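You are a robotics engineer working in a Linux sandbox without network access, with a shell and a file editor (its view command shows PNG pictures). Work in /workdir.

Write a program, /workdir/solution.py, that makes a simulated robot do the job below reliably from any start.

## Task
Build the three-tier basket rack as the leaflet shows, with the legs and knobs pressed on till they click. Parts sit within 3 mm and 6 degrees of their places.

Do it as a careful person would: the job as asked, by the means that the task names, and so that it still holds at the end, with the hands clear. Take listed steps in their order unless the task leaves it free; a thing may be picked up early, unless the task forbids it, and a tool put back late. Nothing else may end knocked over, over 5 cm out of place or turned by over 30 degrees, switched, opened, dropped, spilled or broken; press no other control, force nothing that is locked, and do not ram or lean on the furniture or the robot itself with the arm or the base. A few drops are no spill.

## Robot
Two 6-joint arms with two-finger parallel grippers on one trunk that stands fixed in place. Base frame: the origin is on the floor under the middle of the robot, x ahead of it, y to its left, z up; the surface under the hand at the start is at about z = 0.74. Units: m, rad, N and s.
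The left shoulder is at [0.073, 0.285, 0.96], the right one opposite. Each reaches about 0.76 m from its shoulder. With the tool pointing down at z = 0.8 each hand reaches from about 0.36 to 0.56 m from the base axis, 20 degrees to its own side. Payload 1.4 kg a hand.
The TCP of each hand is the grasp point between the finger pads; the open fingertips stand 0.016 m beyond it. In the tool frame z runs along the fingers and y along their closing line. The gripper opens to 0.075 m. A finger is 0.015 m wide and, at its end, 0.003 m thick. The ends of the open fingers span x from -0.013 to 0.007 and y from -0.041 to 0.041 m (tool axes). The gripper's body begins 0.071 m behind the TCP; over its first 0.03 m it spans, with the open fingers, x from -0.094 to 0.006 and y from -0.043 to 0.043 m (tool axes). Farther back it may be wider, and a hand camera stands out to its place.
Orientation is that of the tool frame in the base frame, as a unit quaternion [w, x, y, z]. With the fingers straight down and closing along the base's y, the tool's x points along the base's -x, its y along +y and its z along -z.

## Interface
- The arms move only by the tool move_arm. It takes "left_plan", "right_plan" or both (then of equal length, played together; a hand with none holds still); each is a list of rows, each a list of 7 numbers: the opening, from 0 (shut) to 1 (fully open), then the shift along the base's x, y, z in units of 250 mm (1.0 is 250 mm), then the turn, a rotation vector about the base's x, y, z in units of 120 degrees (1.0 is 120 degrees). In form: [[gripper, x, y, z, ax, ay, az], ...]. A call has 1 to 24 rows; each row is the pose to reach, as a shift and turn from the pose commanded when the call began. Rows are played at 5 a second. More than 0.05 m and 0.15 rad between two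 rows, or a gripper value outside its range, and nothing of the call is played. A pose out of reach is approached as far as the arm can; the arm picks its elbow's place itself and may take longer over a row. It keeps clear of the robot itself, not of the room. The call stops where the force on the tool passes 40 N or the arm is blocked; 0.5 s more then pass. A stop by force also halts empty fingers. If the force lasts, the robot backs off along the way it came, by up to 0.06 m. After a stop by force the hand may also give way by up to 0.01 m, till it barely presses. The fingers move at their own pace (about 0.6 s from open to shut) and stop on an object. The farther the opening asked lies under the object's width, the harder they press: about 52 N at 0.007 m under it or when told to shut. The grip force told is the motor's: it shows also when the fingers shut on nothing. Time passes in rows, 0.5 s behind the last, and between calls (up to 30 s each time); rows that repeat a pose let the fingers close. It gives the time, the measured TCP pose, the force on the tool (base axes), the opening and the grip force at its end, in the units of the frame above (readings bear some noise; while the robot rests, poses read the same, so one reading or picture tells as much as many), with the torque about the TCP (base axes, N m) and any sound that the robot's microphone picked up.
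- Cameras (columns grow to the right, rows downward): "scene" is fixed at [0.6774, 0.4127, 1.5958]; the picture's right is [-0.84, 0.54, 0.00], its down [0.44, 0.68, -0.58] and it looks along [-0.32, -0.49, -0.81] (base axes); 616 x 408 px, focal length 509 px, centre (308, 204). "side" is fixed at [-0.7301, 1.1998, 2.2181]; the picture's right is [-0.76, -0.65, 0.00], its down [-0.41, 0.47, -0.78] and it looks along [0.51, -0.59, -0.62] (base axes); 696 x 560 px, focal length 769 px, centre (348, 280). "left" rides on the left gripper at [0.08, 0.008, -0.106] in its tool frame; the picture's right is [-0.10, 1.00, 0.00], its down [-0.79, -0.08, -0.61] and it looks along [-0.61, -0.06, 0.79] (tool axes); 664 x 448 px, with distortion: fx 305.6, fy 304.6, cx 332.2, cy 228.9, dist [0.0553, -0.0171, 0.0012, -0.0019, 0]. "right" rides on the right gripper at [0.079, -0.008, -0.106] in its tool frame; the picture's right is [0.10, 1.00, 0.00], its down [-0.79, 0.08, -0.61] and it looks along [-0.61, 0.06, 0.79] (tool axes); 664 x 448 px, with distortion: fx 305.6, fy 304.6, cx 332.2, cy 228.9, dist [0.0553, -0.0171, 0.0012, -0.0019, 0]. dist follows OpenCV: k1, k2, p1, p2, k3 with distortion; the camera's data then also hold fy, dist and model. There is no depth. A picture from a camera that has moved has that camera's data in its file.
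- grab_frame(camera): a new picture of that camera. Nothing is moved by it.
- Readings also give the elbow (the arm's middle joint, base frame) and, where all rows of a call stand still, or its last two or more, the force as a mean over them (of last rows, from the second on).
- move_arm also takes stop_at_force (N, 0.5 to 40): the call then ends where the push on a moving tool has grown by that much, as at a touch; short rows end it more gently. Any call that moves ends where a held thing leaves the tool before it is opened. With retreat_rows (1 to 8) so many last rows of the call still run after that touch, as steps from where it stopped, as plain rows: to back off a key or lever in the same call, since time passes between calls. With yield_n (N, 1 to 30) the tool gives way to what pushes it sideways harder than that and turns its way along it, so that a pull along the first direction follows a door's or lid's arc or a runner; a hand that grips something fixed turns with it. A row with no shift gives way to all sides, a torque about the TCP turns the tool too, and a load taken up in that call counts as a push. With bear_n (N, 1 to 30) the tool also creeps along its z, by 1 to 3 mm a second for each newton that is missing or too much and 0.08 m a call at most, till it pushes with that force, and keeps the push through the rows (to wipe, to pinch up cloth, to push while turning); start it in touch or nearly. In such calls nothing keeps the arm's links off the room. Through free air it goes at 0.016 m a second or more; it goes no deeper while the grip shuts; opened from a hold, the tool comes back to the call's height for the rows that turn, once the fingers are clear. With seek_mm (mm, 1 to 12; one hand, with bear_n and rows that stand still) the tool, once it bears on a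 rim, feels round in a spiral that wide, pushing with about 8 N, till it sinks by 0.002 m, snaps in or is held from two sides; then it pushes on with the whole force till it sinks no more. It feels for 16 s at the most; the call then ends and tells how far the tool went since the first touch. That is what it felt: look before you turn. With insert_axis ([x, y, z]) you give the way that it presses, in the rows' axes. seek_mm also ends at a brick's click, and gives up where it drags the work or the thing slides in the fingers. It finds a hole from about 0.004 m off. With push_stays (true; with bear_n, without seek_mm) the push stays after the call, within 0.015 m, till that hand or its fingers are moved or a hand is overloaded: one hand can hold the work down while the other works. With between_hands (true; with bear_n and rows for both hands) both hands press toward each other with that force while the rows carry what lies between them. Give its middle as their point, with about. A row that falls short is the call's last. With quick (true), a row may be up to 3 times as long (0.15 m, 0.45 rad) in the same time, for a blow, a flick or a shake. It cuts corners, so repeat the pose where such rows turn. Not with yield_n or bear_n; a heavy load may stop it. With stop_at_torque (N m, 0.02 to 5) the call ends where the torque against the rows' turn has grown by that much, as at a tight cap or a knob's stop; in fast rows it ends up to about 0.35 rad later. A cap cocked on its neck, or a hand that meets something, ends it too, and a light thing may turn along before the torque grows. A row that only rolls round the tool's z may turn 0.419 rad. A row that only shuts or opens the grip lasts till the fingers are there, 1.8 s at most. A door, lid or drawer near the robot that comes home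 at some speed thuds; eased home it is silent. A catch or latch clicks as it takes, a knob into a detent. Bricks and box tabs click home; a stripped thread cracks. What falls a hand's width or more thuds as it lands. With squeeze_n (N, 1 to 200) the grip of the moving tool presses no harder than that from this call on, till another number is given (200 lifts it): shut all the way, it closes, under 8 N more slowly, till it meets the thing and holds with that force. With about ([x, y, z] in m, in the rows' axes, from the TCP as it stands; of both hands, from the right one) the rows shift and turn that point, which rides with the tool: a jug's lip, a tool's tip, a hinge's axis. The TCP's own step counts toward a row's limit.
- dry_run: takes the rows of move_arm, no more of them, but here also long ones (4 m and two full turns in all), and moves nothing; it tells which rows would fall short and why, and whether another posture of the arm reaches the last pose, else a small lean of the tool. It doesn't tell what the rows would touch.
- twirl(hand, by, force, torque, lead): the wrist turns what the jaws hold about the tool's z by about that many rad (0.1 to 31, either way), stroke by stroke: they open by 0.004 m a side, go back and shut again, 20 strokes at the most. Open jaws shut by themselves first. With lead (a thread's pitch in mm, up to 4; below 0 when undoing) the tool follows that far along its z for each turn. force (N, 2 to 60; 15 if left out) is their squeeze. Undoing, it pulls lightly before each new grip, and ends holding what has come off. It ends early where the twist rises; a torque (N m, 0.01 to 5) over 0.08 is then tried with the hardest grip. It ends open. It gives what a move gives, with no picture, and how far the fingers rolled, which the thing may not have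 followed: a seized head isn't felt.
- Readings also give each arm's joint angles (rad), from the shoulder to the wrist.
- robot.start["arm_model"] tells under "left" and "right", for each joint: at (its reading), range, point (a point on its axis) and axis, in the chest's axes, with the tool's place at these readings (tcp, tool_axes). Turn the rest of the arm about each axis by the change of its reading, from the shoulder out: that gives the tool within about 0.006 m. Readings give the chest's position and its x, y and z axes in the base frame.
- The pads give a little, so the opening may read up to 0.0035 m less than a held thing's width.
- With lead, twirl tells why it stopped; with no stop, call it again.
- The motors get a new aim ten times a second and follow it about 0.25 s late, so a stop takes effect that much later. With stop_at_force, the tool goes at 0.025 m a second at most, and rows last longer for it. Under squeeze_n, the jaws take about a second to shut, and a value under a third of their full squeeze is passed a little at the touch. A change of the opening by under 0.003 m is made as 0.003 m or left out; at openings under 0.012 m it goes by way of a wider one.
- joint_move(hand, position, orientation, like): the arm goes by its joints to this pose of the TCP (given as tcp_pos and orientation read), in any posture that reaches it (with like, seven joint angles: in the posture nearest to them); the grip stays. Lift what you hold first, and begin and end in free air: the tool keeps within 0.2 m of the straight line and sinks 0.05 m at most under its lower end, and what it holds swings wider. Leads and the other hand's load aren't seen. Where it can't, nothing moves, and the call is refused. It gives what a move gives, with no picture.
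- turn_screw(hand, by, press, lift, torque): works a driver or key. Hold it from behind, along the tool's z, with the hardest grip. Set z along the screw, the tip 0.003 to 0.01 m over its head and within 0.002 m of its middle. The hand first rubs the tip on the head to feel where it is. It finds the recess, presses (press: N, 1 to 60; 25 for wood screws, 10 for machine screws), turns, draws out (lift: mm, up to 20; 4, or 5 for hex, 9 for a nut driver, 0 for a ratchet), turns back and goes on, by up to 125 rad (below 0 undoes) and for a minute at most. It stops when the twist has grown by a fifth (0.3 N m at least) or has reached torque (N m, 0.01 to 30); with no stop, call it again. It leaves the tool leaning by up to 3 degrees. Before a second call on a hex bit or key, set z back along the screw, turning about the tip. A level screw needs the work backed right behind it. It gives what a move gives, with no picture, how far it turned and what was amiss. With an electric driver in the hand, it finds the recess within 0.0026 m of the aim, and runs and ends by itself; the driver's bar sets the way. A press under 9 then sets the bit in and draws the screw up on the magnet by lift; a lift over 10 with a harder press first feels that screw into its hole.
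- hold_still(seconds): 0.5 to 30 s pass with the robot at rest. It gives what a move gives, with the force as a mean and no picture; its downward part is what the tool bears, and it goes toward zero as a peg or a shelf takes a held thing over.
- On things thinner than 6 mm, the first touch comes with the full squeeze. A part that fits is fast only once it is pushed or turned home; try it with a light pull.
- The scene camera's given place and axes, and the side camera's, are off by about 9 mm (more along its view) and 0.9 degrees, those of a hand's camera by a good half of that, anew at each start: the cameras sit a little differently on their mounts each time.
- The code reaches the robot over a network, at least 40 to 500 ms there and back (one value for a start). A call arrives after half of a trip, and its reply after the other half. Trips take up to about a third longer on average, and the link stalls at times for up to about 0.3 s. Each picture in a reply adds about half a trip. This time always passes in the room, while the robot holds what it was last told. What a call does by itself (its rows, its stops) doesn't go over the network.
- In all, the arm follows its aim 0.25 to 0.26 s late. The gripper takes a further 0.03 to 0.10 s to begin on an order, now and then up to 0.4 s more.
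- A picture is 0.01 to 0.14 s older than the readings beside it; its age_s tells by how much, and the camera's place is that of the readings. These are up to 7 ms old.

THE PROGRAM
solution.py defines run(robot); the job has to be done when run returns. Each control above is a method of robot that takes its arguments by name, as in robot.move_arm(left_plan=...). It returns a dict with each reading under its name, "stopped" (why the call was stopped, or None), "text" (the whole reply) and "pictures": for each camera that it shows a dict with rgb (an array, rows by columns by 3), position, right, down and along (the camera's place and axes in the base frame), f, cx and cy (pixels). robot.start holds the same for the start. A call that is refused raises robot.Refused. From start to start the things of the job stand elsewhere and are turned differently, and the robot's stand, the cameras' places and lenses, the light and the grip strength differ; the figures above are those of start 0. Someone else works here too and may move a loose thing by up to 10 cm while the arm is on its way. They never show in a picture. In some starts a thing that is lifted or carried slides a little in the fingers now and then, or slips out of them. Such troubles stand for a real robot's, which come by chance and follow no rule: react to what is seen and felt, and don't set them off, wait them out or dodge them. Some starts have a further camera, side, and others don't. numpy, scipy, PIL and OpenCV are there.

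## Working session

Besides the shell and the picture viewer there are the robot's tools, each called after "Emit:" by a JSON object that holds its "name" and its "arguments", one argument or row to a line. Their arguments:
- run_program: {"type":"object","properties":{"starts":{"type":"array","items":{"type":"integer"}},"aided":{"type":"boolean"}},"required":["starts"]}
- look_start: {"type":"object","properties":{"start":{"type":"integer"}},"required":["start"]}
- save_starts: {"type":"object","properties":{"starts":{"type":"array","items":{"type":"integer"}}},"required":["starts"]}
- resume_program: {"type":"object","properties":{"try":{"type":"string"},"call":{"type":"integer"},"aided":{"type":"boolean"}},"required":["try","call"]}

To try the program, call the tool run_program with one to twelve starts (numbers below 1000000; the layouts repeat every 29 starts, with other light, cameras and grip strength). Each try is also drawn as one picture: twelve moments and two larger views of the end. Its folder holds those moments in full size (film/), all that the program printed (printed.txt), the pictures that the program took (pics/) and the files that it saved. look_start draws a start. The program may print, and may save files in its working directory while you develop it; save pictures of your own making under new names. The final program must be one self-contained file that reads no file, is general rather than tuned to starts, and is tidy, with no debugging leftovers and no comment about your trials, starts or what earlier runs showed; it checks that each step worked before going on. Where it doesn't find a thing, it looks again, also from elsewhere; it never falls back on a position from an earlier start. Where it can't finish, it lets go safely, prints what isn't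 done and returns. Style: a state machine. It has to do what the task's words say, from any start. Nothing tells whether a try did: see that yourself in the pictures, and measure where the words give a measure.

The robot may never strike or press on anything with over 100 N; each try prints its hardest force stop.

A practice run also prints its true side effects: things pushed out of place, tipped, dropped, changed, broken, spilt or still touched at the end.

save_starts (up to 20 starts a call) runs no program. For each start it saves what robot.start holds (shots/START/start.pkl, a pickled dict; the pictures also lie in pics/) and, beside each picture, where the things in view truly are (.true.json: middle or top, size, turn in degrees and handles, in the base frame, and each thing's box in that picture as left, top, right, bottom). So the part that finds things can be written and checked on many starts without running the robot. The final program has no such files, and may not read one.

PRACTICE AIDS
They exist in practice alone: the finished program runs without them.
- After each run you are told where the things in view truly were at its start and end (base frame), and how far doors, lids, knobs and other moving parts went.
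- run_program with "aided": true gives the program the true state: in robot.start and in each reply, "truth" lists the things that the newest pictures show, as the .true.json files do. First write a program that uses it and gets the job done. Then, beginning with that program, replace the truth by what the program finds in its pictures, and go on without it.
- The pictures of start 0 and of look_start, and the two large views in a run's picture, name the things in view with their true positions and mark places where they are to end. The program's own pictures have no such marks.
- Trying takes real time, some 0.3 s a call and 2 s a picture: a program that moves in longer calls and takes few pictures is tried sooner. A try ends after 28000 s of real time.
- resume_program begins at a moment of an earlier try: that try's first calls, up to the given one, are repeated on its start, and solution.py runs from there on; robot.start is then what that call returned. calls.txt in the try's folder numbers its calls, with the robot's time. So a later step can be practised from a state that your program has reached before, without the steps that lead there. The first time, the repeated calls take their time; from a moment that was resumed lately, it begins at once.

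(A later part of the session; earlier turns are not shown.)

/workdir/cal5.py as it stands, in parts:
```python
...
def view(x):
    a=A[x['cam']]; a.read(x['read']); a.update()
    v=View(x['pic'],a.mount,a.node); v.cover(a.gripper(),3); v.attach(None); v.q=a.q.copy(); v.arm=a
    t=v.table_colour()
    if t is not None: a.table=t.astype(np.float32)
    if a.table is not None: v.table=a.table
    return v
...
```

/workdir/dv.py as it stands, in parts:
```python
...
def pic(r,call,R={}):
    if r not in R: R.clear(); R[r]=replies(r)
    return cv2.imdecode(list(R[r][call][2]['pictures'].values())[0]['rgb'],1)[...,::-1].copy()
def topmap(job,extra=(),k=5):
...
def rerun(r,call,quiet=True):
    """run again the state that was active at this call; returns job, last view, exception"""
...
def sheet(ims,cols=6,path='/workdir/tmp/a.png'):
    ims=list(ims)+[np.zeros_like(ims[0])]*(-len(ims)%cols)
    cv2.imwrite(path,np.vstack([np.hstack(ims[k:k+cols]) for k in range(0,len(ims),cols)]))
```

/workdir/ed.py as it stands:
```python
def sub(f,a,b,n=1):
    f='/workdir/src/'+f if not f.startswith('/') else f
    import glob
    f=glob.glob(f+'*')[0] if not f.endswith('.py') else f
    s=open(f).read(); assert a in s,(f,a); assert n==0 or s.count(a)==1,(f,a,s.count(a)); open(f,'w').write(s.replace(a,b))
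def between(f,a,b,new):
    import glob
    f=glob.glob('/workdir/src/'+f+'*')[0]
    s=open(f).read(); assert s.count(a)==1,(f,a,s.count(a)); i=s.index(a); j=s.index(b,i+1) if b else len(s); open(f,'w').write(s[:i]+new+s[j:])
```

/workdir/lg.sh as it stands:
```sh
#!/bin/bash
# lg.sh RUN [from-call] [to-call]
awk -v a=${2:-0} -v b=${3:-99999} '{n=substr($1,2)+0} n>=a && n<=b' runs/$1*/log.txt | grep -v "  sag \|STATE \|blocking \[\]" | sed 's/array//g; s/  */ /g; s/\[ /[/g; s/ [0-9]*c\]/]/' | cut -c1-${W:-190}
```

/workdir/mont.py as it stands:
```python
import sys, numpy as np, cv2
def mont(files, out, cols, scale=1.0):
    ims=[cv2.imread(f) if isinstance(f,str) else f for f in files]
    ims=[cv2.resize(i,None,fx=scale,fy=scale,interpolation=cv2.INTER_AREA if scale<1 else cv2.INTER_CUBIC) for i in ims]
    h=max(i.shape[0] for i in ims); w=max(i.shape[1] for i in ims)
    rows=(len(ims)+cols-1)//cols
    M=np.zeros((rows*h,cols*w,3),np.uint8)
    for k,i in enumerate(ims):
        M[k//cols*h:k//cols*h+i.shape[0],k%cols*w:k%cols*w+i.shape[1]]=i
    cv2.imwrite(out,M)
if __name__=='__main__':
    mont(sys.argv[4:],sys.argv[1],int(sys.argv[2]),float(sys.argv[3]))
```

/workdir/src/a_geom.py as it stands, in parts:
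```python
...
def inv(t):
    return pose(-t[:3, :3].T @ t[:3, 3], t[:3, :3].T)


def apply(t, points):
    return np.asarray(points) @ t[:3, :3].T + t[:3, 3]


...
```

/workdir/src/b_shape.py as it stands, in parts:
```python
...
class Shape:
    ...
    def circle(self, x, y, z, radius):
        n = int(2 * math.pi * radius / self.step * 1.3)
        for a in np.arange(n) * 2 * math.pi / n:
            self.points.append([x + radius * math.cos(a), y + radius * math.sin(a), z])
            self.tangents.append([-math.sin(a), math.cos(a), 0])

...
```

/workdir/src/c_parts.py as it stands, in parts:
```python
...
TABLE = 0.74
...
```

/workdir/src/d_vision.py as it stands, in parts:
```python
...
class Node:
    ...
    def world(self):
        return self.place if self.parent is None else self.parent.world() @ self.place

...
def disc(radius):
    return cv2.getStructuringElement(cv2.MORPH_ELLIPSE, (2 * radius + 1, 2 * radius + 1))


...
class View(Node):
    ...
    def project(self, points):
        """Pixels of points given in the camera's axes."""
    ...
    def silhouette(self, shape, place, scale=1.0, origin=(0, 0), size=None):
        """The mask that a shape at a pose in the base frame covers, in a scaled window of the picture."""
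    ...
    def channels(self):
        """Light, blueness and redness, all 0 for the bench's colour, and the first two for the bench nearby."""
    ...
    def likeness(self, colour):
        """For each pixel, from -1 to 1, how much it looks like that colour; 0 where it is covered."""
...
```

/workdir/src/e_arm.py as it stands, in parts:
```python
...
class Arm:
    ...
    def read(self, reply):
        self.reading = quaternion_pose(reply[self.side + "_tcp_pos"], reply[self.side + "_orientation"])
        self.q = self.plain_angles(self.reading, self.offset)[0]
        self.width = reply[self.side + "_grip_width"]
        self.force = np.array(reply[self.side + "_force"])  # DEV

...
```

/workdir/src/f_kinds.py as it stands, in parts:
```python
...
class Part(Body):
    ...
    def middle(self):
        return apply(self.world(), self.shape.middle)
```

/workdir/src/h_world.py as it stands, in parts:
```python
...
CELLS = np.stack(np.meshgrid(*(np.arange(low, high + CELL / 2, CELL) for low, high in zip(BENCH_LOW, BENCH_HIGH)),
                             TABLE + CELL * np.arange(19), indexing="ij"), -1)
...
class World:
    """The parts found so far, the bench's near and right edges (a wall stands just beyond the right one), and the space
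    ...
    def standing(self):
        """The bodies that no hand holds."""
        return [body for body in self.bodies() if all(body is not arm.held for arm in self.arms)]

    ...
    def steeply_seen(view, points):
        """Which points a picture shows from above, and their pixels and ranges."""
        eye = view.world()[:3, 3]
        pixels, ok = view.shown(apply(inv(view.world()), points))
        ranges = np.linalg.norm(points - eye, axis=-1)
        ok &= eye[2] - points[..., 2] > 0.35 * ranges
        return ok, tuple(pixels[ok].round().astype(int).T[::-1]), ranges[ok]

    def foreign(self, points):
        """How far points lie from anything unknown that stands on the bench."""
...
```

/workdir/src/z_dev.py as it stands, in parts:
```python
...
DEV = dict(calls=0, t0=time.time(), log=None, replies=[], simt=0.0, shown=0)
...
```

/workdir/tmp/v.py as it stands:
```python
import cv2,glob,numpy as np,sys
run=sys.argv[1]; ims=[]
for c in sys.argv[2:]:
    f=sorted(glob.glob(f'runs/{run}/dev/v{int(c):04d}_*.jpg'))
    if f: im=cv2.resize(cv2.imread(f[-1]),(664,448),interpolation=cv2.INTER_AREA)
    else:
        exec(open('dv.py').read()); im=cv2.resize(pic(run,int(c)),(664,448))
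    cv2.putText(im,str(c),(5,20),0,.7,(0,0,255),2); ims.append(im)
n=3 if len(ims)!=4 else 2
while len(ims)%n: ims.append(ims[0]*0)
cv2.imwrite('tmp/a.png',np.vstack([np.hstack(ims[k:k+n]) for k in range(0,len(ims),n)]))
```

View /workdir/tmp/b.png

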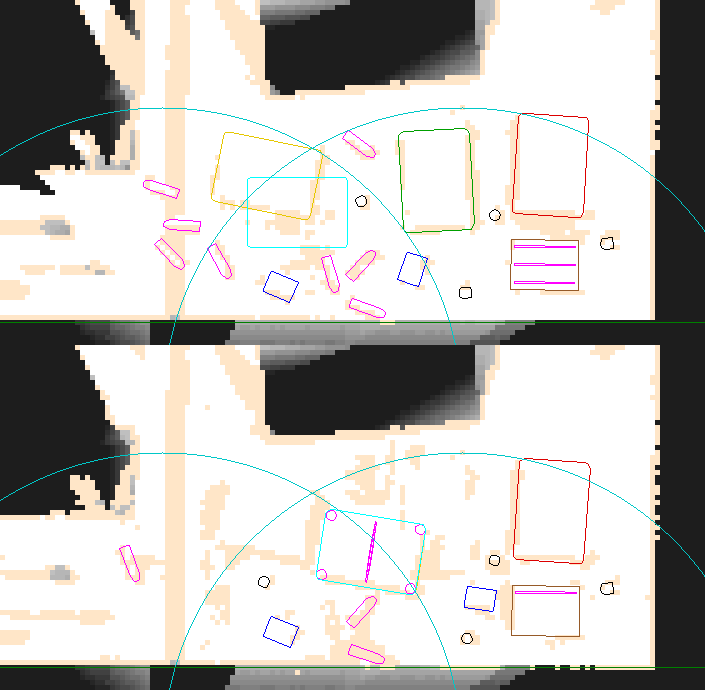

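```bash
cd /workdir && sed -n 1,150p src/d_vision.py
```

```text
# ---------------------------------------------------------------- vision

class Node:
    """A pose, given in its parent's axes or, without a parent, in the base frame."""

    def __init__(self, place, parent=None):
        self.place, self.parent = place, parent

    def world(self):
        return self.place if self.parent is None else self.parent.world() @ self.place

    def chain(self):
        return [self] + (self.parent.chain() if self.parent else [])

    def attach(self, parent):
        world = self.world()
        self.place, self.parent = world if parent is None else inv(parent.world()) @ world, parent


class Body(Node):
    """A shape of one colour at a pose."""

    def __init__(self, shape, colour, place, parent=None):
        super().__init__(place, parent)
        self.shape, self.colour = shape, colour


def sample(image, pixels):
    pixels = pixels.astype(np.float32)
    return cv2.remap(image, pixels[..., 0], pixels[..., 1], cv2.INTER_LINEAR, borderMode=cv2.BORDER_REPLICATE)


def disc(radius):
    return cv2.getStructuringElement(cv2.MORPH_ELLIPSE, (2 * radius + 1, 2 * radius + 1))


def camera_pose(picture):
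    axes = np.array([picture["right"], picture["down"], picture["along"]]).T
    return pose(picture["position"], Rotation.from_matrix(axes).as_matrix())


class View(Node):
    """One picture with its camera's pose and lens."""

    def __init__(self, picture, place, parent=None):
        super().__init__(place, parent)
        self.rgb = np.asarray(picture["rgb"], np.float32)
        self.height, self.width = self.rgb.shape[:2]
        self.focus = np.array([picture["f"], picture.get("fy", picture["f"])])
        self.centre = np.array([picture["cx"], picture["cy"]]) - 0.5
        self.lens = np.array(picture.get("dist", np.zeros(5)))
        self.open = np.ones((self.height, self.width), np.float32)
        self.table = np.array([150.0, 147.0, 128.0], np.float32)
        self.maps = {}

    def project(self, points):
        """Pixels of points given in the camera's axes."""
        z = np.maximum(points[..., 2], 1e-3)
        x, y = np.clip(points[..., 0] / z, -1.6, 1.6), np.clip(points[..., 1] / z, -1.6, 1.6)
        k1, k2, p1, p2, _ = self.lens
        r2 = x * x + y * y
        k = 1 + k1 * r2 + k2 * r2 * r2
        return np.stack([x * k + 2 * p1 * x * y + p2 * (r2 + 2 * x * x),
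                         y * k + p1 * (r2 + 2 * y * y) + 2 * p2 * x * y], -1) * self.focus + self.centre

    def ray(self, pixel):
        """The direction, in the base frame, in which a pixel looks."""
        d = np.append((pixel - self.centre) / self.focus, 1.0)
        for _ in range(4):
            d[:2] += (pixel - self.project(d)) / self.focus
        return self.world()[:3, :3] @ d

    def shown(self, points):
        """Pixels of points given in the camera's axes, and which of them lie in the free part of the picture."""
        pixels = self.project(points)
        ok = (points[..., 2] > 0.015) & (pixels > 3).all(-1) & (pixels < [self.width - 4, self.height - 4]).all(-1)
        at = pixels[ok].round().astype(int)
        ok[ok] = self.open[at[:, 1], at[:, 0]] > 0
        return pixels, ok

    def silhouette(self, shape, place, scale=1.0, origin=(0, 0), size=None):
        """The mask that a shape at a pose in the base frame covers, in a scaled window of the picture."""
        mask = np.zeros(size or (self.height, self.width), np.uint8)
        points = apply(inv(self.world()) @ place, shape.corners)
        pixels = ((self.project(points) - origin + 0.5) * scale - 0.5) * 16
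        start = 0
        for piece in shape.pieces:
            part = slice(start, start + len(piece))
            start += len(piece)
            if points[part, 2].max() > 0.015:
                cv2.fillConvexPoly(mask, cv2.convexHull(pixels[part].astype(np.int32)), 1, cv2.LINE_8, 4)
        return mask

    def cover(self, bodies, margin):
        """Leave out what these bodies hide."""
        for body in bodies:
            self.open[cv2.dilate(self.silhouette(body.shape, body.world()), disc(margin)) > 0] = 0

    def cover_balls(self, centres, radii):
        for centre, radius in zip(apply(inv(self.world()), centres), radii):
            sin = min(radius / np.linalg.norm(centre), 0.99)
            rim = ring(0, 0, math.sqrt(1 - sin * sin), sin) @ turn_onto(EZ, centre).T
            if rim[:, 2].max() > 0.5:
                cv2.fillConvexPoly(self.open, cv2.convexHull(self.project(rim).astype(np.int32)), 0)

    def point_at(self, pixel, z):
        """Where a pixel's ray meets the level z, or None."""
        eye, ray = self.world()[:3, 3], self.ray(np.asarray(pixel, float))
        return eye + ray * (z - eye[2]) / ray[2] if ray[2] * (z - eye[2]) > 1e-3 else None

    def table_colour(self):
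        """The most common colour where the bench should be, or None if too little of it shows."""
        x, y = np.meshgrid(np.arange(0.26, 0.62, 0.005), np.arange(-0.5, 0.4, 0.005))
        grid = np.stack([x.ravel(), y.ravel(), np.full(x.size, TABLE)], 1)
        pixels, ok = self.shown(apply(inv(self.world()), grid))
        if ok.sum() < 800:
            return None
        colours = np.log(sample(cv2.GaussianBlur(self.rgb, (0, 0), 1), pixels[ok][None])[0] + 3)
        hues = colours - colours.mean(1, keepdims=True)
        hue = np.array([0.05, 0.04, -0.09])
        for limit in (0.15, 0.08, 0.04, 0.03):
            near = np.linalg.norm(hues - hue, axis=1) < limit
            if near.sum() < 300:
                return None
            hue = np.median(hues[near], 0)
        return np.exp(np.median(colours[near], 0)) - 3

    def channels(self):
        """Light, blueness and redness, all 0 for the bench's colour, and the first two for the bench nearby."""
        if "channels" not in self.maps:
            r, g, b = cv2.split(np.log(cv2.GaussianBlur(self.rgb, (0, 0), 0.8) / self.table + 0.06) - 0.058)
            light, blue, red = (r + g + b) / 3, b - (r + g) / 2, r - g
            small = [cv2.resize(c, None, fx=0.25, fy=0.25, interpolation=cv2.INTER_AREA)
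                     for c in (light, blue, red, self.open)]
            local = [np.zeros_like(small[0])] * 2
            for limit in (0.045, 0.03, 0.022):
                bench = ((np.abs(small[1] - local[1]) < limit) & (np.abs(small[2]) < 0.04) & (small[3] > 0.9)
                         & (np.abs(small[0] - local[0]) < 8 * limit)).astype(np.float32)
                weight = cv2.GaussianBlur(bench, (0, 0), 6) + 0.02
                local = [cv2.GaussianBlur(c * bench, (0, 0), 6) / weight for c in small[:2]]
            self.maps["channels"] = [light, blue, red] + [cv2.resize(c, (self.width, self.height)) for c in local]
        return self.maps["channels"]

    def likeness(self, colour):
        """For each pixel, from -1 to 1, how much it looks like that colour; 0 where it is covered."""
        if colour not in self.maps:
            light, blue, red, local_light, local_blue = self.channels()
            tests = COLOURS[colour](light, blue, red, light - local_light, blue - local_blue)
```

```bash
cd /workdir && sed -n 60,120p dv.py
```

```text
        s.__dict__.update(_RC[r].__dict__)
def rerun(r,call,quiet=True):
    """run again the state that was active at this call; returns job, last view, exception"""
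    fs=[f for f in sorted(glob.glob(rundir(r)+'/dev/s[0-9]*.pk'),key=lambda f:(os.path.basename(f)[:5],os.path.getmtime(f))) if int(os.path.basename(f)[1:5])<call]
    job,state=restore(fs[-1],Recorder(CachedReplay(r))); views=[]; look=job.rig.look
    def spy(arm):
        v=look(arm); v.fixed=v.world(); views.append(v); return v
    job.rig.look=spy; import io; DEV['log']=io.StringIO() if quiet else None; err=None
    try: state()
    except (Trouble,SystemExit) as e: err=e
    job.text=DEV['log'].getvalue() if quiet else ''; DEV['log']=None
    return job,views,err
def crop(v,bodies,centre,others=(),half=60,size=200,text=''):
    u=v.project(apply(inv(v.world()),centre)); s=size/2/half
    M=np.array([[s,0,size/2-s*u[0]],[0,s,size/2-s*u[1]]]); im=cv2.warpAffine(v.rgb[...,::-1].astype(np.uint8),M,(size,size),flags=cv2.INTER_CUBIC)
    for b in bodies:
        for p in v.outline(b,list(others))[1][::2]: cv2.circle(im,tuple(int(x*16) for x in M@[*p,1]),9,(255,0,255),-1,cv2.LINE_AA,4)
    cv2.putText(im,text,(2,11),0,.38,(0,0,255),1,cv2.LINE_AA); return im
def sheet(ims,cols=6,path='/workdir/tmp/a.png'):
    ims=list(ims)+[np.zeros_like(ims[0])]*(-len(ims)%cols)
    cv2.imwrite(path,np.vstack([np.hstack(ims[k:k+cols]) for k in range(0,len(ims),cols)]))
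```

```bash
cd /workdir && grep -n -A16 "^COLOURS" src/*.py | cut -c1-170; cat > tmp/q.py <<'EOF'
exec(open('dv.py').read())
plain_carve=World.carve
rec=[]
def carve(self,view):
    before=self.unknown.copy()
    plain_carve(self,view)
    box=(CELLS[...,0]>0.55)&(CELLS[...,0]<0.66)&(CELLS[...,1]>0.36)&(CELLS[...,1]<0.48)&(CELLS[...,2]<0.86)
    gone=before&~self.unknown&box
    im=view.rgb[...,::-1].astype(np.uint8).copy()
    b=view.likeness('bench')>0
    im[b]=im[b]*0.7+np.array([0,60,0])
    if gone.any():
        for u in view.project(apply(inv(view.world()),CELLS[gone])): cv2.circle(im,tuple(int(x) for x in u),1,(0,0,255),-1)
    im=cv2.resize(im,(498,336)); cv2.putText(im,f"{DEV['calls']} {gone.sum()}",(5,20),0,.7,(255,0,0),2)
    if gone.sum()>3: rec.append(im)
    print(DEV['calls'],gone.sum())
World.carve=carve
job,views,err=rerun('033_start186',3)
print(err)
sheet(rec,3)
EOF
python3 tmp/q.py
```

```text
src/c_parts.py:7:COLOURS = {  # tests on light, blueness, redness, and on the first two against the bench nearby
src/c_parts.py-8-    "green": lambda light, blue, red, lift, tint: [(0.15 * np.clip(light + 0.6, 0, 0.4) - red - 0.16) / 0.1,
src/c_parts.py-9-                                                   (0.2 - blue - red * 0.2) / 0.1],
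src/c_parts.py-10-    "red": lambda light, blue, red, lift, tint: [(red - 0.45) / 0.15],
src/c_parts.py-11-    "yellow": lambda light, blue, red, lift, tint: [(-blue - 0.5) / 0.2, (0.42 - red) / 0.08, (red + 0.1) / 0.08,
src/c_parts.py-12-                                                    (-blue - 2.6 * red) / 0.1],
src/c_parts.py-13-    "blue": lambda light, blue, red, lift, tint: [(blue - 0.45) / 0.15],
src/c_parts.py-14-    "wood": lambda light, blue, red, lift, tint: [(-blue - 0.13) / 0.06, (red - 0.07) / 0.04, (0.5 - red) / 0.08,
src/c_parts.py-15-                                                  (blue + 3.2 * red) / 0.08, (-blue - 0.6 * red) / 0.08],
src/c_parts.py-16-    "black": lambda light, blue, red, lift, tint: [(2.4 * np.clip(blue, 0, 0.25) - light - 0.85) / 0.2,
src/c_parts.py-17-                                                   (blue + 0.24) / 0.08, (0.5 - blue) / 0.1,
src/c_parts.py-18-                                                   (0.21 - np.abs(red + 0.03)) / 0.06],
src/c_parts.py-19-    "white": lambda light, blue, red, lift, tint: [(tint - 0.032) / 0.02 + lift / 0.16, (0.16 - blue) / 0.03,
src/c_parts.py-20-                                                   (0.085 - np.abs(red)) / 0.03, (light + 0.55) / 0.15,
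src/c_parts.py-21-                                                   (tint + 0.04) / 0.03],
src/c_parts.py-22-    "dark": lambda light, blue, red, lift, tint: [(-lift - 0.4) / 0.15],
src/c_parts.py-23-    "bench": lambda light, blue, red, lift, tint: [(0.04 - np.abs(tint)) / 0.015, (0.05 - np.abs(red)) / 0.02,
1 11
5 67
5 11
25 188
25 0
25 0
25 60
25 0
25 0
25 0
25 0
25 0
25 15
25 0
None
```

View /workdir/tmp/a.png

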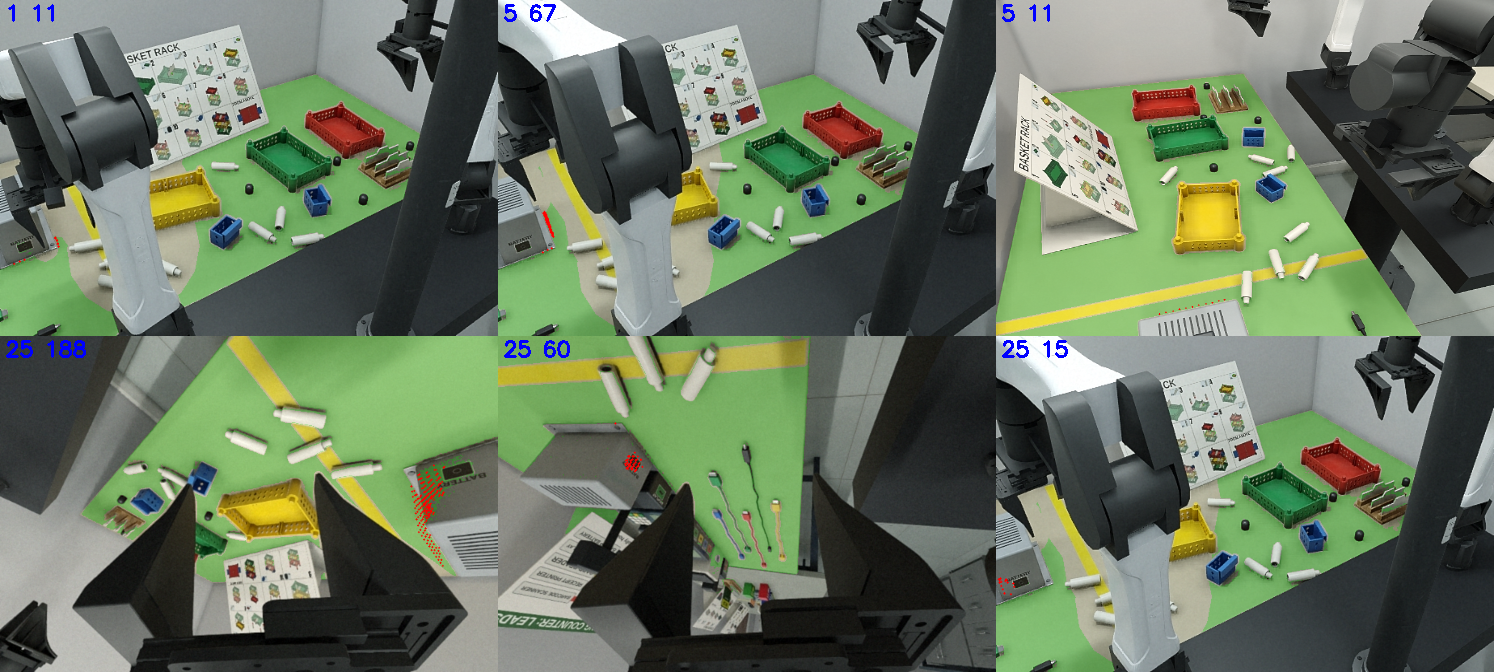

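```bash
cd /workdir && sed -n 23,26p src/c_parts.py; cat > tmp/q.py <<'EOF'
exec(open('dv.py').read())
plain_carve=World.carve
rec=[]
def carve(self,view):
    before=self.unknown.copy()
    plain_carve(self,view)
    box=(CELLS[...,0]>0.55)&(CELLS[...,0]<0.66)&(CELLS[...,1]>0.36)&(CELLS[...,1]<0.48)&(CELLS[...,2]<0.86)
    gone=before&~self.unknown&box
    im=view.rgb[...,::-1].astype(np.uint8).copy()
    b=view.likeness('bench')>0
    light,blue,red,ll,lb=view.channels()
    for th,c in ((-0.15,(0,255,255)),(-0.25,(0,128,255)),(-0.35,(0,0,255)),(-0.5,(255,0,255))):
        im[b&(light<th)]=c
    im2=view.rgb[...,::-1].astype(np.uint8).copy()
    for th,c in ((-0.08,(0,255,255)),(-0.15,(0,128,255)),(-0.25,(0,0,255)),(-0.35,(255,0,255))):
        im2[b&(light-ll<th)]=c
    if gone.sum()>12 and DEV['calls']>5:
        rec.extend([cv2.resize(i,(664,448)) for i in (im,im2)])
World.carve=carve
job,views,err=rerun('033_start186',3)
print(err)
sheet(rec,2)
EOF
python3 tmp/q.py
```

```text
    "bench": lambda light, blue, red, lift, tint: [(0.04 - np.abs(tint)) / 0.015, (0.05 - np.abs(red)) / 0.02,
                                                   (light + 0.7) / 0.15],
}

None
```

View /workdir/tmp/a.png

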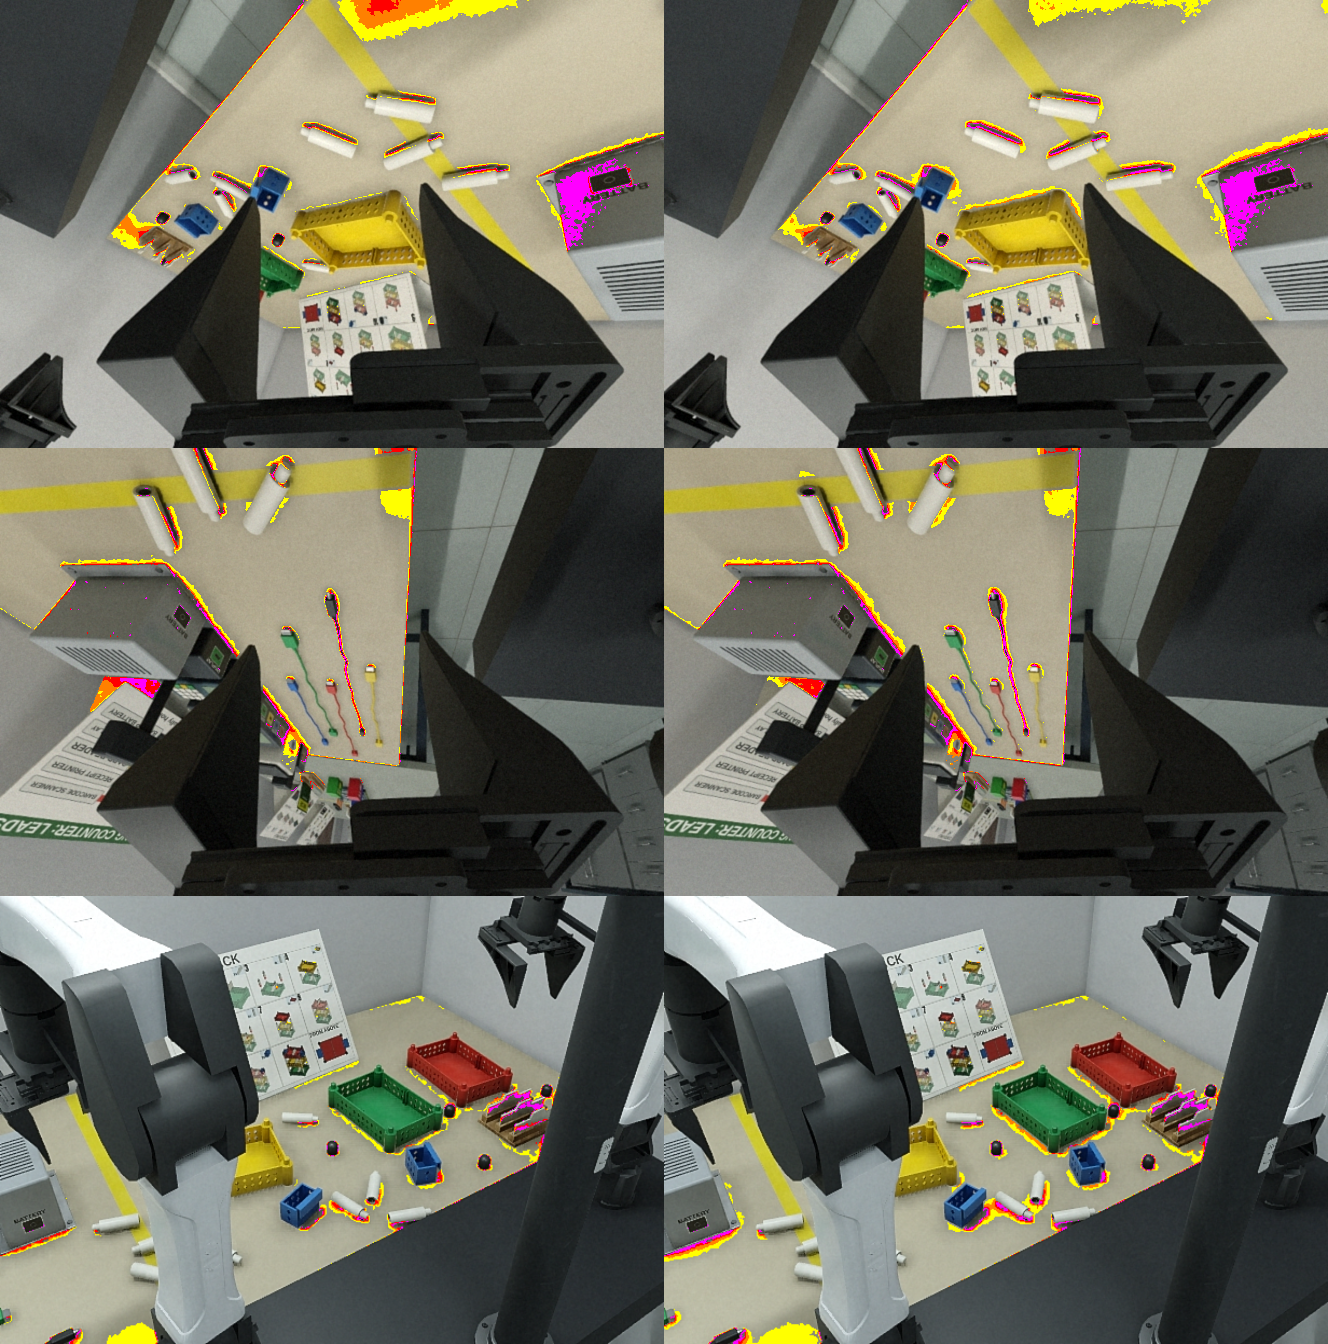

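```bash
cd /workdir && cat > tmp/carve2.py <<'EOF'
exec(open('dv.py').read())
import copy
old=World.carve
def new(self, view):
    bench, known = (view.likeness("bench") > 0).astype(np.uint8), np.zeros(view.open.shape, np.uint8)
    for body in self.standing():
        if body.middle()[2] < TABLE + 0.06:
            known |= cv2.dilate(view.silhouette(body.shape, body.world()), disc(3))
    dark = cv2.morphologyEx((view.likeness("dark") > 0).astype(np.uint8), cv2.MORPH_OPEN, disc(5))
    plain = cv2.morphologyEx((bench > dark).astype(np.uint8) | (view.likeness("yellow") > 0), cv2.MORPH_OPEN, disc(2)) | known
    _, labels, stats, _ = cv2.connectedComponentsWithStats(plain)
    light = np.bincount(labels.ravel(), view.channels()[0].ravel()) / np.maximum(stats[:, 4], 1)
    plain &= ((stats[:, 4] > 0.05 * plain.size) | (light > -0.12))[labels]
    plain = cv2.morphologyEx(plain, cv2.MORPH_CLOSE, disc(4))
    ok, at, _ = self.steeply_seen(view, CELLS[self.unknown])
    ok[ok] = plain[at] > 0
    self.unknown[self.unknown] = ~ok
    self.field = None
S={}
def carve(self,view):
    if self.unknown.all(): S['u']=self.unknown.copy()
    old(self,view)
    sh=copy.copy(self); sh.unknown=S['u']; new(sh,view)
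World.carve=carve
for run in sys.argv[1:]:
    try:
        job,views,err=rerun(run,3)
    except BaseException as e:
        print(run,'fail',e); continue
    a=topmap(job,k=3); W=job.world
    W.field=None; W.foreign(np.zeros((1,3))); f0=W.field[10:-10,10:-10,:19]<0
    W.unknown=S['u']; b=topmap(job,k=3)
    W.field=None; W.foreign(np.zeros((1,3))); f1=W.field[10:-10,10:-10,:19]<0
    d=(f1&~f0).any(2); kit=(CELLS[:,:,0,1]<0.33)&(CELLS[:,:,0,0]<0.68)
    print(run,err,'more columns in kit',(d&kit).sum(),'beyond',(d&~kit).sum(),flush=True)
    dd=cv2.resize(d[::-1,::-1].astype(np.uint8),None,fx=3,fy=3,interpolation=cv2.INTER_NEAREST)>0
    b[dd]=b[dd]*0.4+np.array([0,0,150]); cv2.putText(b,run[-3:],(3,15),0,.5,(0,0,255),1)
    cv2.imwrite(f'tmp/cv_{run}.png',b)
EOF
rm -f tmp/cv_*.png; R=$(ls runs | grep ^033_); A=$(echo $R | cut -d' ' -f1-6); B=$(echo $R | cut -d' ' -f7-12)
(python3 tmp/carve2.py $A > tmp/o1.txt 2>&1 & python3 tmp/carve2.py $B > tmp/o2.txt 2>&1; wait); cat tmp/o1.txt tmp/o2.txt
python3 -c "
exec(open('dv.py').read())
sheet([cv2.imread(f) for f in sorted(glob.glob('tmp/cv_*.png'))],3)"
```

```text
033_start181 None more columns in kit 0 beyond 16
033_start182 None more columns in kit 0 beyond 2
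033_start183 None more columns in kit 0 beyond 0
033_start184 None more columns in kit 0 beyond 22
033_start185 None more columns in kit 0 beyond 1
033_start186 None more columns in kit 0 beyond 88
033_start187 None more columns in kit 0 beyond 4
033_start188 None more columns in kit 0 beyond 99
033_start189 None more columns in kit 0 beyond 3
033_start190 None more columns in kit 0 beyond 24
033_start191 None more columns in kit 0 beyond 5
033_start192 None more columns in kit 0 beyond 56
```

View /workdir/tmp/a.png

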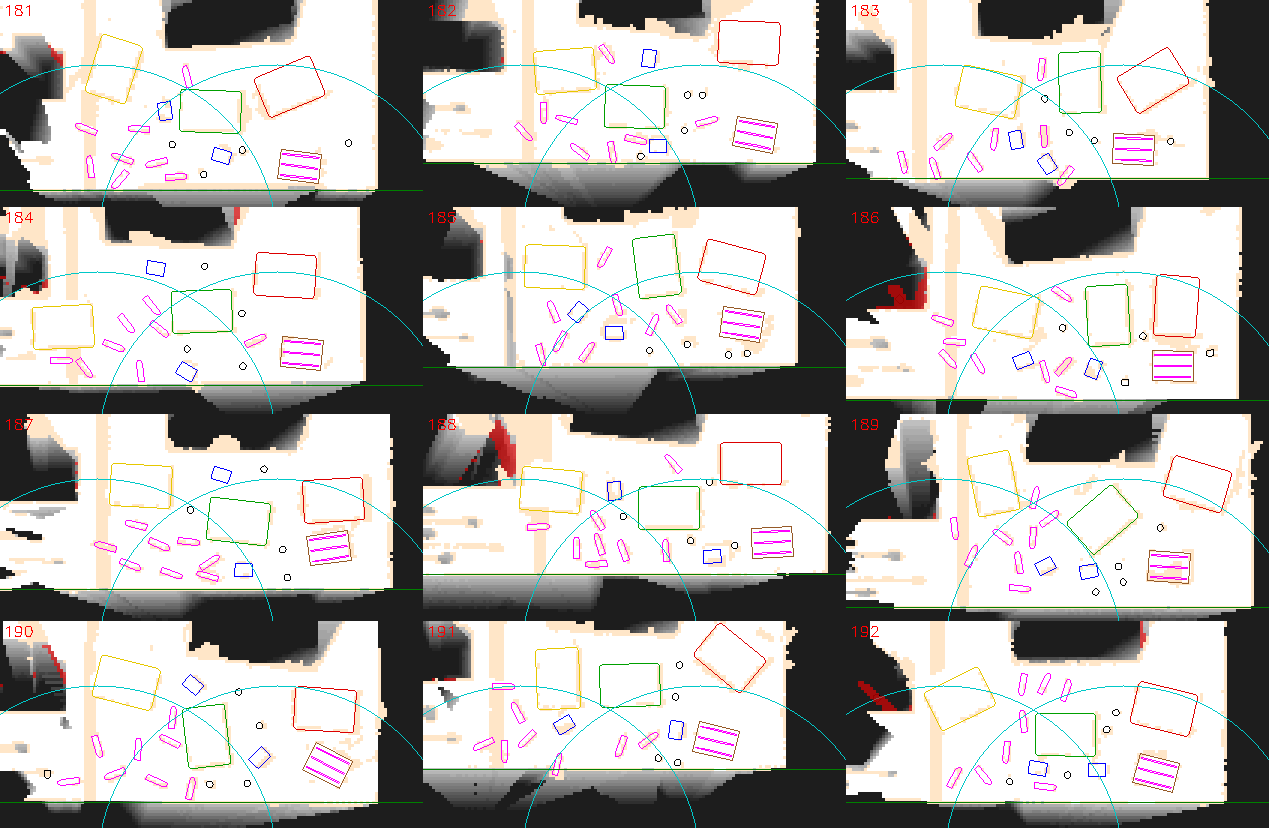

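```bash
cd /workdir && cat > tmp/e.py <<'EOF'
from ed import *
between('h_','        plain = cv2.morphologyEx(bench | (view.likeness("yellow") > 0)','        ok, at, _ = self.steeply_seen(view, CELLS[self.unknown])','''        dark = cv2.morphologyEx((view.likeness("dark") > 0).astype(np.uint8), cv2.MORPH_OPEN, disc(5))
        plain = known | cv2.morphologyEx(bench & ~dark | (view.likeness("yellow") > 0), cv2.MORPH_OPEN, disc(2))
        _, labels, stats, _ = cv2.connectedComponentsWithStats(plain)
        light = np.bincount(labels.ravel(), view.channels()[0].ravel()) / np.maximum(stats[:, 4], 1)
        plain &= ((stats[:, 4] > 0.05 * plain.size) | (light > -0.12))[labels]  # a dim island is some other thing
        plain = cv2.morphologyEx(plain, cv2.MORPH_CLOSE, disc(4))
''')
EOF
PYTHONPATH=. python3 tmp/e.py; sed -n 36,60p src/h_world.py; W=190 ./lg.sh 033_start185 136 156;  W=190 ./lg.sh 033_start181 716 730
```

```text
        for group in [self.parts] + [other.contents for other in self.parts]:
            if part in group:
                group.remove(part)

    def carve(self, view):
        """Whatever lies between the camera and the bench or a known part is empty."""
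        bench, known = (view.likeness("bench") > 0).astype(np.uint8), np.zeros(view.open.shape, np.uint8)
        for body in self.standing():
            if body.middle()[2] < TABLE + 0.06:
                known |= cv2.dilate(view.silhouette(body.shape, body.world()), disc(3))
        dark = cv2.morphologyEx((view.likeness("dark") > 0).astype(np.uint8), cv2.MORPH_OPEN, disc(5))
        plain = known | cv2.morphologyEx(bench & ~dark | (view.likeness("yellow") > 0), cv2.MORPH_OPEN, disc(2))
        _, labels, stats, _ = cv2.connectedComponentsWithStats(plain)
        light = np.bincount(labels.ravel(), view.channels()[0].ravel()) / np.maximum(stats[:, 4], 1)
        plain &= ((stats[:, 4] > 0.05 * plain.size) | (light > -0.12))[labels]  # a dim island is some other thing
        plain = cv2.morphologyEx(plain, cv2.MORPH_CLOSE, disc(4))
        ok, at, _ = self.steeply_seen(view, CELLS[self.unknown])
        ok[ok] = plain[at] > 0
        self.unknown[self.unknown] = ~ok
        self.field = None
        ok, at, ranges = self.steeply_seen(view, CELLS[:, :, 0])
        to_dirt = cv2.distanceTransform(bench | known | (view.open == 0), cv2.DIST_L2, 3)[at] * ranges / view.focus[0]
        votes = np.where(to_dirt < 0.7 * CELL, -1.5, np.where(known[at], 0.2, 1)) * np.minimum(0.35 / ranges, 1) ** 2
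        self.cleanness[ok] = np.clip(self.cleanness[ok] + votes, -1, 1.4)
        top = ndimage.binary_opening(~self.unknown[:, :, 0] & (self.cleanness > 0), np.ones((3, 3)))
[137 336s] focus cup shown 1.00 score 1.00 edges 0.99 [0.75 0.87 0. -0. -0. -1.25] [-0. -0. -0.98 0.1 0.16 0. ]
[137 336s] aside cup 7.487520257223093
[137 336s] PLAN blue cup r c0.5 at[521. 101. 766.] tilt36 -> spot r c0.5 at[419. -189. 766.] tilt36 grasp [0. -6. 26.] [0. 0.59 -0.81]
[140 348s] focus cup shown 1.00 score 0.98 edges 0.96 [-2.98 0.83 0. 0. -0. 1.01] [0. -0. -1.98 -0.16 0.21 -0. ]
[140 348s] restance [-2.9 0.77 0. -0. -0. 1.01]
[141 351s] at grasp [-1.24 -1.18 -4.43 -0.05 0.08 -0.03]
[142 352s] homed [-0.54 -0.84 -1.44 -0.1 0.18 -0.01]
[143 354s] closed 57.1 58.0
[146 360s] held cup shown 0.68 score 0.81 edges 0.78 [0.04 0.12 1.76 -0.04 2.25 0.02]
[148 365s] laid [18.72 4.04 17.86 0.85 -4.67 -0.15]
[148 365s] PRINT something lies under the cup
[148 365s] aside cup 4.112827648352825
[148 365s] PLAN blue cup r c0.0 at[433. -185. 783.] tilt42 -> spot r c0.6 at[403. -326. 766.] tilt38 grasp [0. -8. 26.] [0. 0.61 -0.79]
[151 372s] held cup shown 0.67 score 0.97 edges 0.96 [0.37 0. -0.62 0.04 -1.88 -0.09]
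[153 376s] laid [1.09 -0.33 0.17 -0.02 -0.37 -0.03]
[156 379s] focus cup shown 1.00 score 0.96 edges 0.94 [0.15 -1.07 0. 0. -0. 0.16] [-0. 0. -0.09 -0.22 0.1 0. ]
[156 379s] site [0.43 -0. ] 90.0
[156 379s] PLAN green basket r c0.8 at[650. -220. 771.] tilt27 -> spot r c0.7 at[493. -36. 771.] tilt27 grasp [35. 63. 31.] [-0.45 0. -0.89]
[716 1633s] TEXT heard: snap
[716 1633s] pressed 19 1 [4.24 1.73 -1.95 0.38 -0.36 0. ]
[718 1636s] PLAN blue cup l c0.7 at[437. 215. 766.] tilt36 -> SEAT l c0.7 at[437. 48. 970.] tilt36 grasp [0. -6. 26.] [0. 0.59 -0.81]
[722 1644s] focus cup shown 1.00 score 0.98 edges 0.97 [0.57 0.5 0. 0. -0. -0.63] [-0. -0. -0.76 -0.16 0.14 0. ]
[722 1644s] restance [0.51 0.53 0. -0. -0. -0.63]
[723 1647s] at grasp [8.04 -6.63 24.83 1.01 -1.63 -2.1 ]
[723 1647s] closed 73.80000000000001 58.0
[725 1650s] PRINT the fingers didn't get the cup
[725 1650s] PLAN blue cup l c1.1 at[315. -162. 767.] tilt36 -> SEAT l c0.8 at[433. 59. 971.] tilt36 grasp [3. -17. 27.] [-0.59 0. -0.81]
[729 1663s] focus cup shown 0.96 score 0.93 edges 0.89 [0.46 -3.31 0. 0. 0. -0.11] [-0. 0. -1.08 -0.01 -0.08 -0. ]
[729 1663s] PRINT there is no room to grip the cup that way
[729 1663s] PLAN blue cup l c1.7 at[438. 216. 766.] tilt36 -> SEAT l c0.7 at[437. 48. 970.] tilt36 grasp [0. -6. 26.] [0. 0.59 -0.81]
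[729 1663s] clearing [0.01 -0.01 20.01]
```

```bash
cd /workdir && python3 tmp/v.py 033_start185 146 151 156 && cp tmp/a.png tmp/b.png && python3 tmp/v.py 033_start181 722 729 734; python3 -c "
import cv2,numpy as np
cv2.imwrite('/workdir/tmp/a.png',np.vstack([cv2.imread('/workdir/tmp/b.png'),cv2.imread('/workdir/tmp/a.png')]))" ; W=190 ./lg.sh 033_start181 729 745
```

```text
[729 1663s] focus cup shown 0.96 score 0.93 edges 0.89 [0.46 -3.31 0. 0. 0. -0.11] [-0. 0. -1.08 -0.01 -0.08 -0. ]
[729 1663s] PRINT there is no room to grip the cup that way
[729 1663s] PLAN blue cup l c1.7 at[438. 216. 766.] tilt36 -> SEAT l c0.7 at[437. 48. 970.] tilt36 grasp [0. -6. 26.] [0. 0.59 -0.81]
[729 1663s] clearing [0.01 -0.01 20.01]
[735 1678s] focus cup shown 1.00 score 0.99 edges 0.99 [11.57 15.26 0. 0. 0. -2.87] [-0. -0. -0.46 -0.28 0.13 0. ]
[735 1678s] restance [11.33 15.39 0. -0. 0. -2.87]
[737 1681s] focus cup shown 1.00 score 0.98 edges 0.97 [0.41 1.05 0. -0. -0. 0.2 ] [-0. -0. -0.29 0.09 0.01 -0. ]
[737 1681s] restance [0.43 1.04 0. -0. -0. 0.2 ]
[738 1684s] at grasp [3.5 -1.92 -1.05 -0.32 -0.51 -0.08]
[739 1685s] homed [-0.86 -0.44 -2.05 0.04 0.23 0.03]
[740 1687s] closed 57.2 58.0
[744 1697s] held cup shown 0.66 score 0.83 edges 0.72 [0.48 0.12 -0.44 0.18 1.17 -0.12]
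[744 1697s] rack shown 0.12 score 0.99 edges 0.98 [([-1.16, -3.51, -0. , 0. , -0. , 0.22]), ([0.29, 0.88, 0.21, 0.04, -0.03, 0.03]), ([0.09, -0.04, -0.02, -0.02, -0.02, 0. ])]Traceback (most recent call last):
  File "/workdir/tmp/v.py", line 7, in <module>
    exec(open('dv.py').read()); im=cv2.resize(pic(run,int(c)),(664,448))
                                              ~~~^^^^^^^^^^^^
  File "<string>", line 35, in pic
  File "<string>", line 8, in replies
  File "<string>", line 5, in rundir
IndexError: list index out of range
Traceback (most recent call last):
  File "<string>", line 3, in <module>
    cv2.imwrite('/workdir/tmp/a.png',np.vstack([cv2.imread('/workdir/tmp/b.png'),cv2.imread('/workdir/tmp/a.png')]))
                                     ~~~~~~~~~^^^^^^^^^^^^^^^^^^^^^^^^^^^^^^^^^^^^^^^^^^^^^^^^^^^^^^^^^^^^^^^^^^^^^
ValueError: all the input array dimensions except for the concatenation axis must match exactly, but along dimension 1, the array at index 0 has size 705 and the array at index 1 has size 1269
```

View /workdir/tmp/a.png

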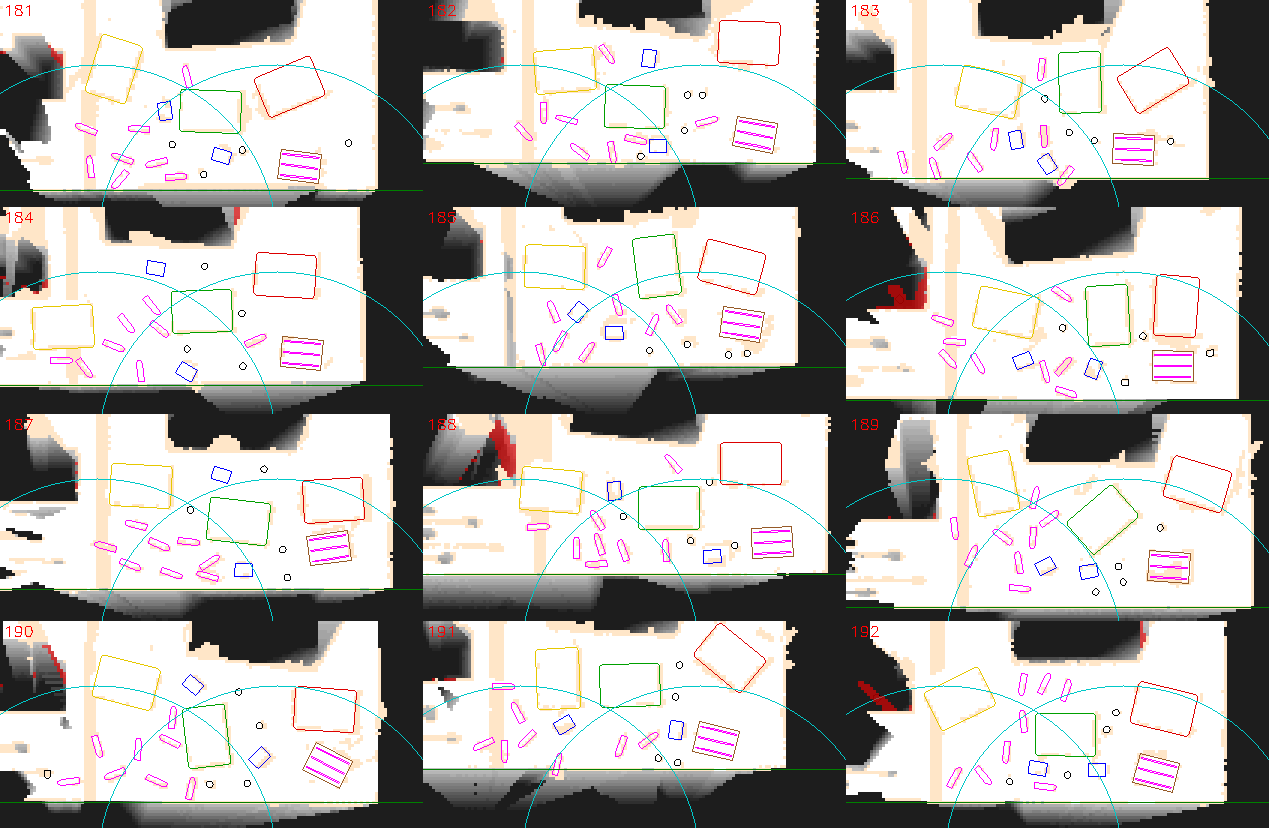

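```bash
cd /workdir && cat > tmp/v.py <<'EOF'
import sys
exec(open('dv.py').read())
ims=[]; which=None
for c in sys.argv[1:]:
    if 'start' in c: which=c; continue
    f=sorted(glob.glob(f'runs/{which}/dev/v{int(c):04d}_*.jpg'))
    if f: im=cv2.resize(cv2.imread(f[-1]),(664,448),interpolation=cv2.INTER_AREA)
    else: im=cv2.resize(pic(which,int(c)),(664,448))
    cv2.putText(im,which[-3:]+' '+str(c),(5,20),0,.7,(0,0,255),2); ims.append(im)
sheet(ims,3 if len(ims)!=4 else 2)
EOF
python3 tmp/v.py 033_start185 146 151 156 033_start181 722 729 735
```

```text
(no output)
```

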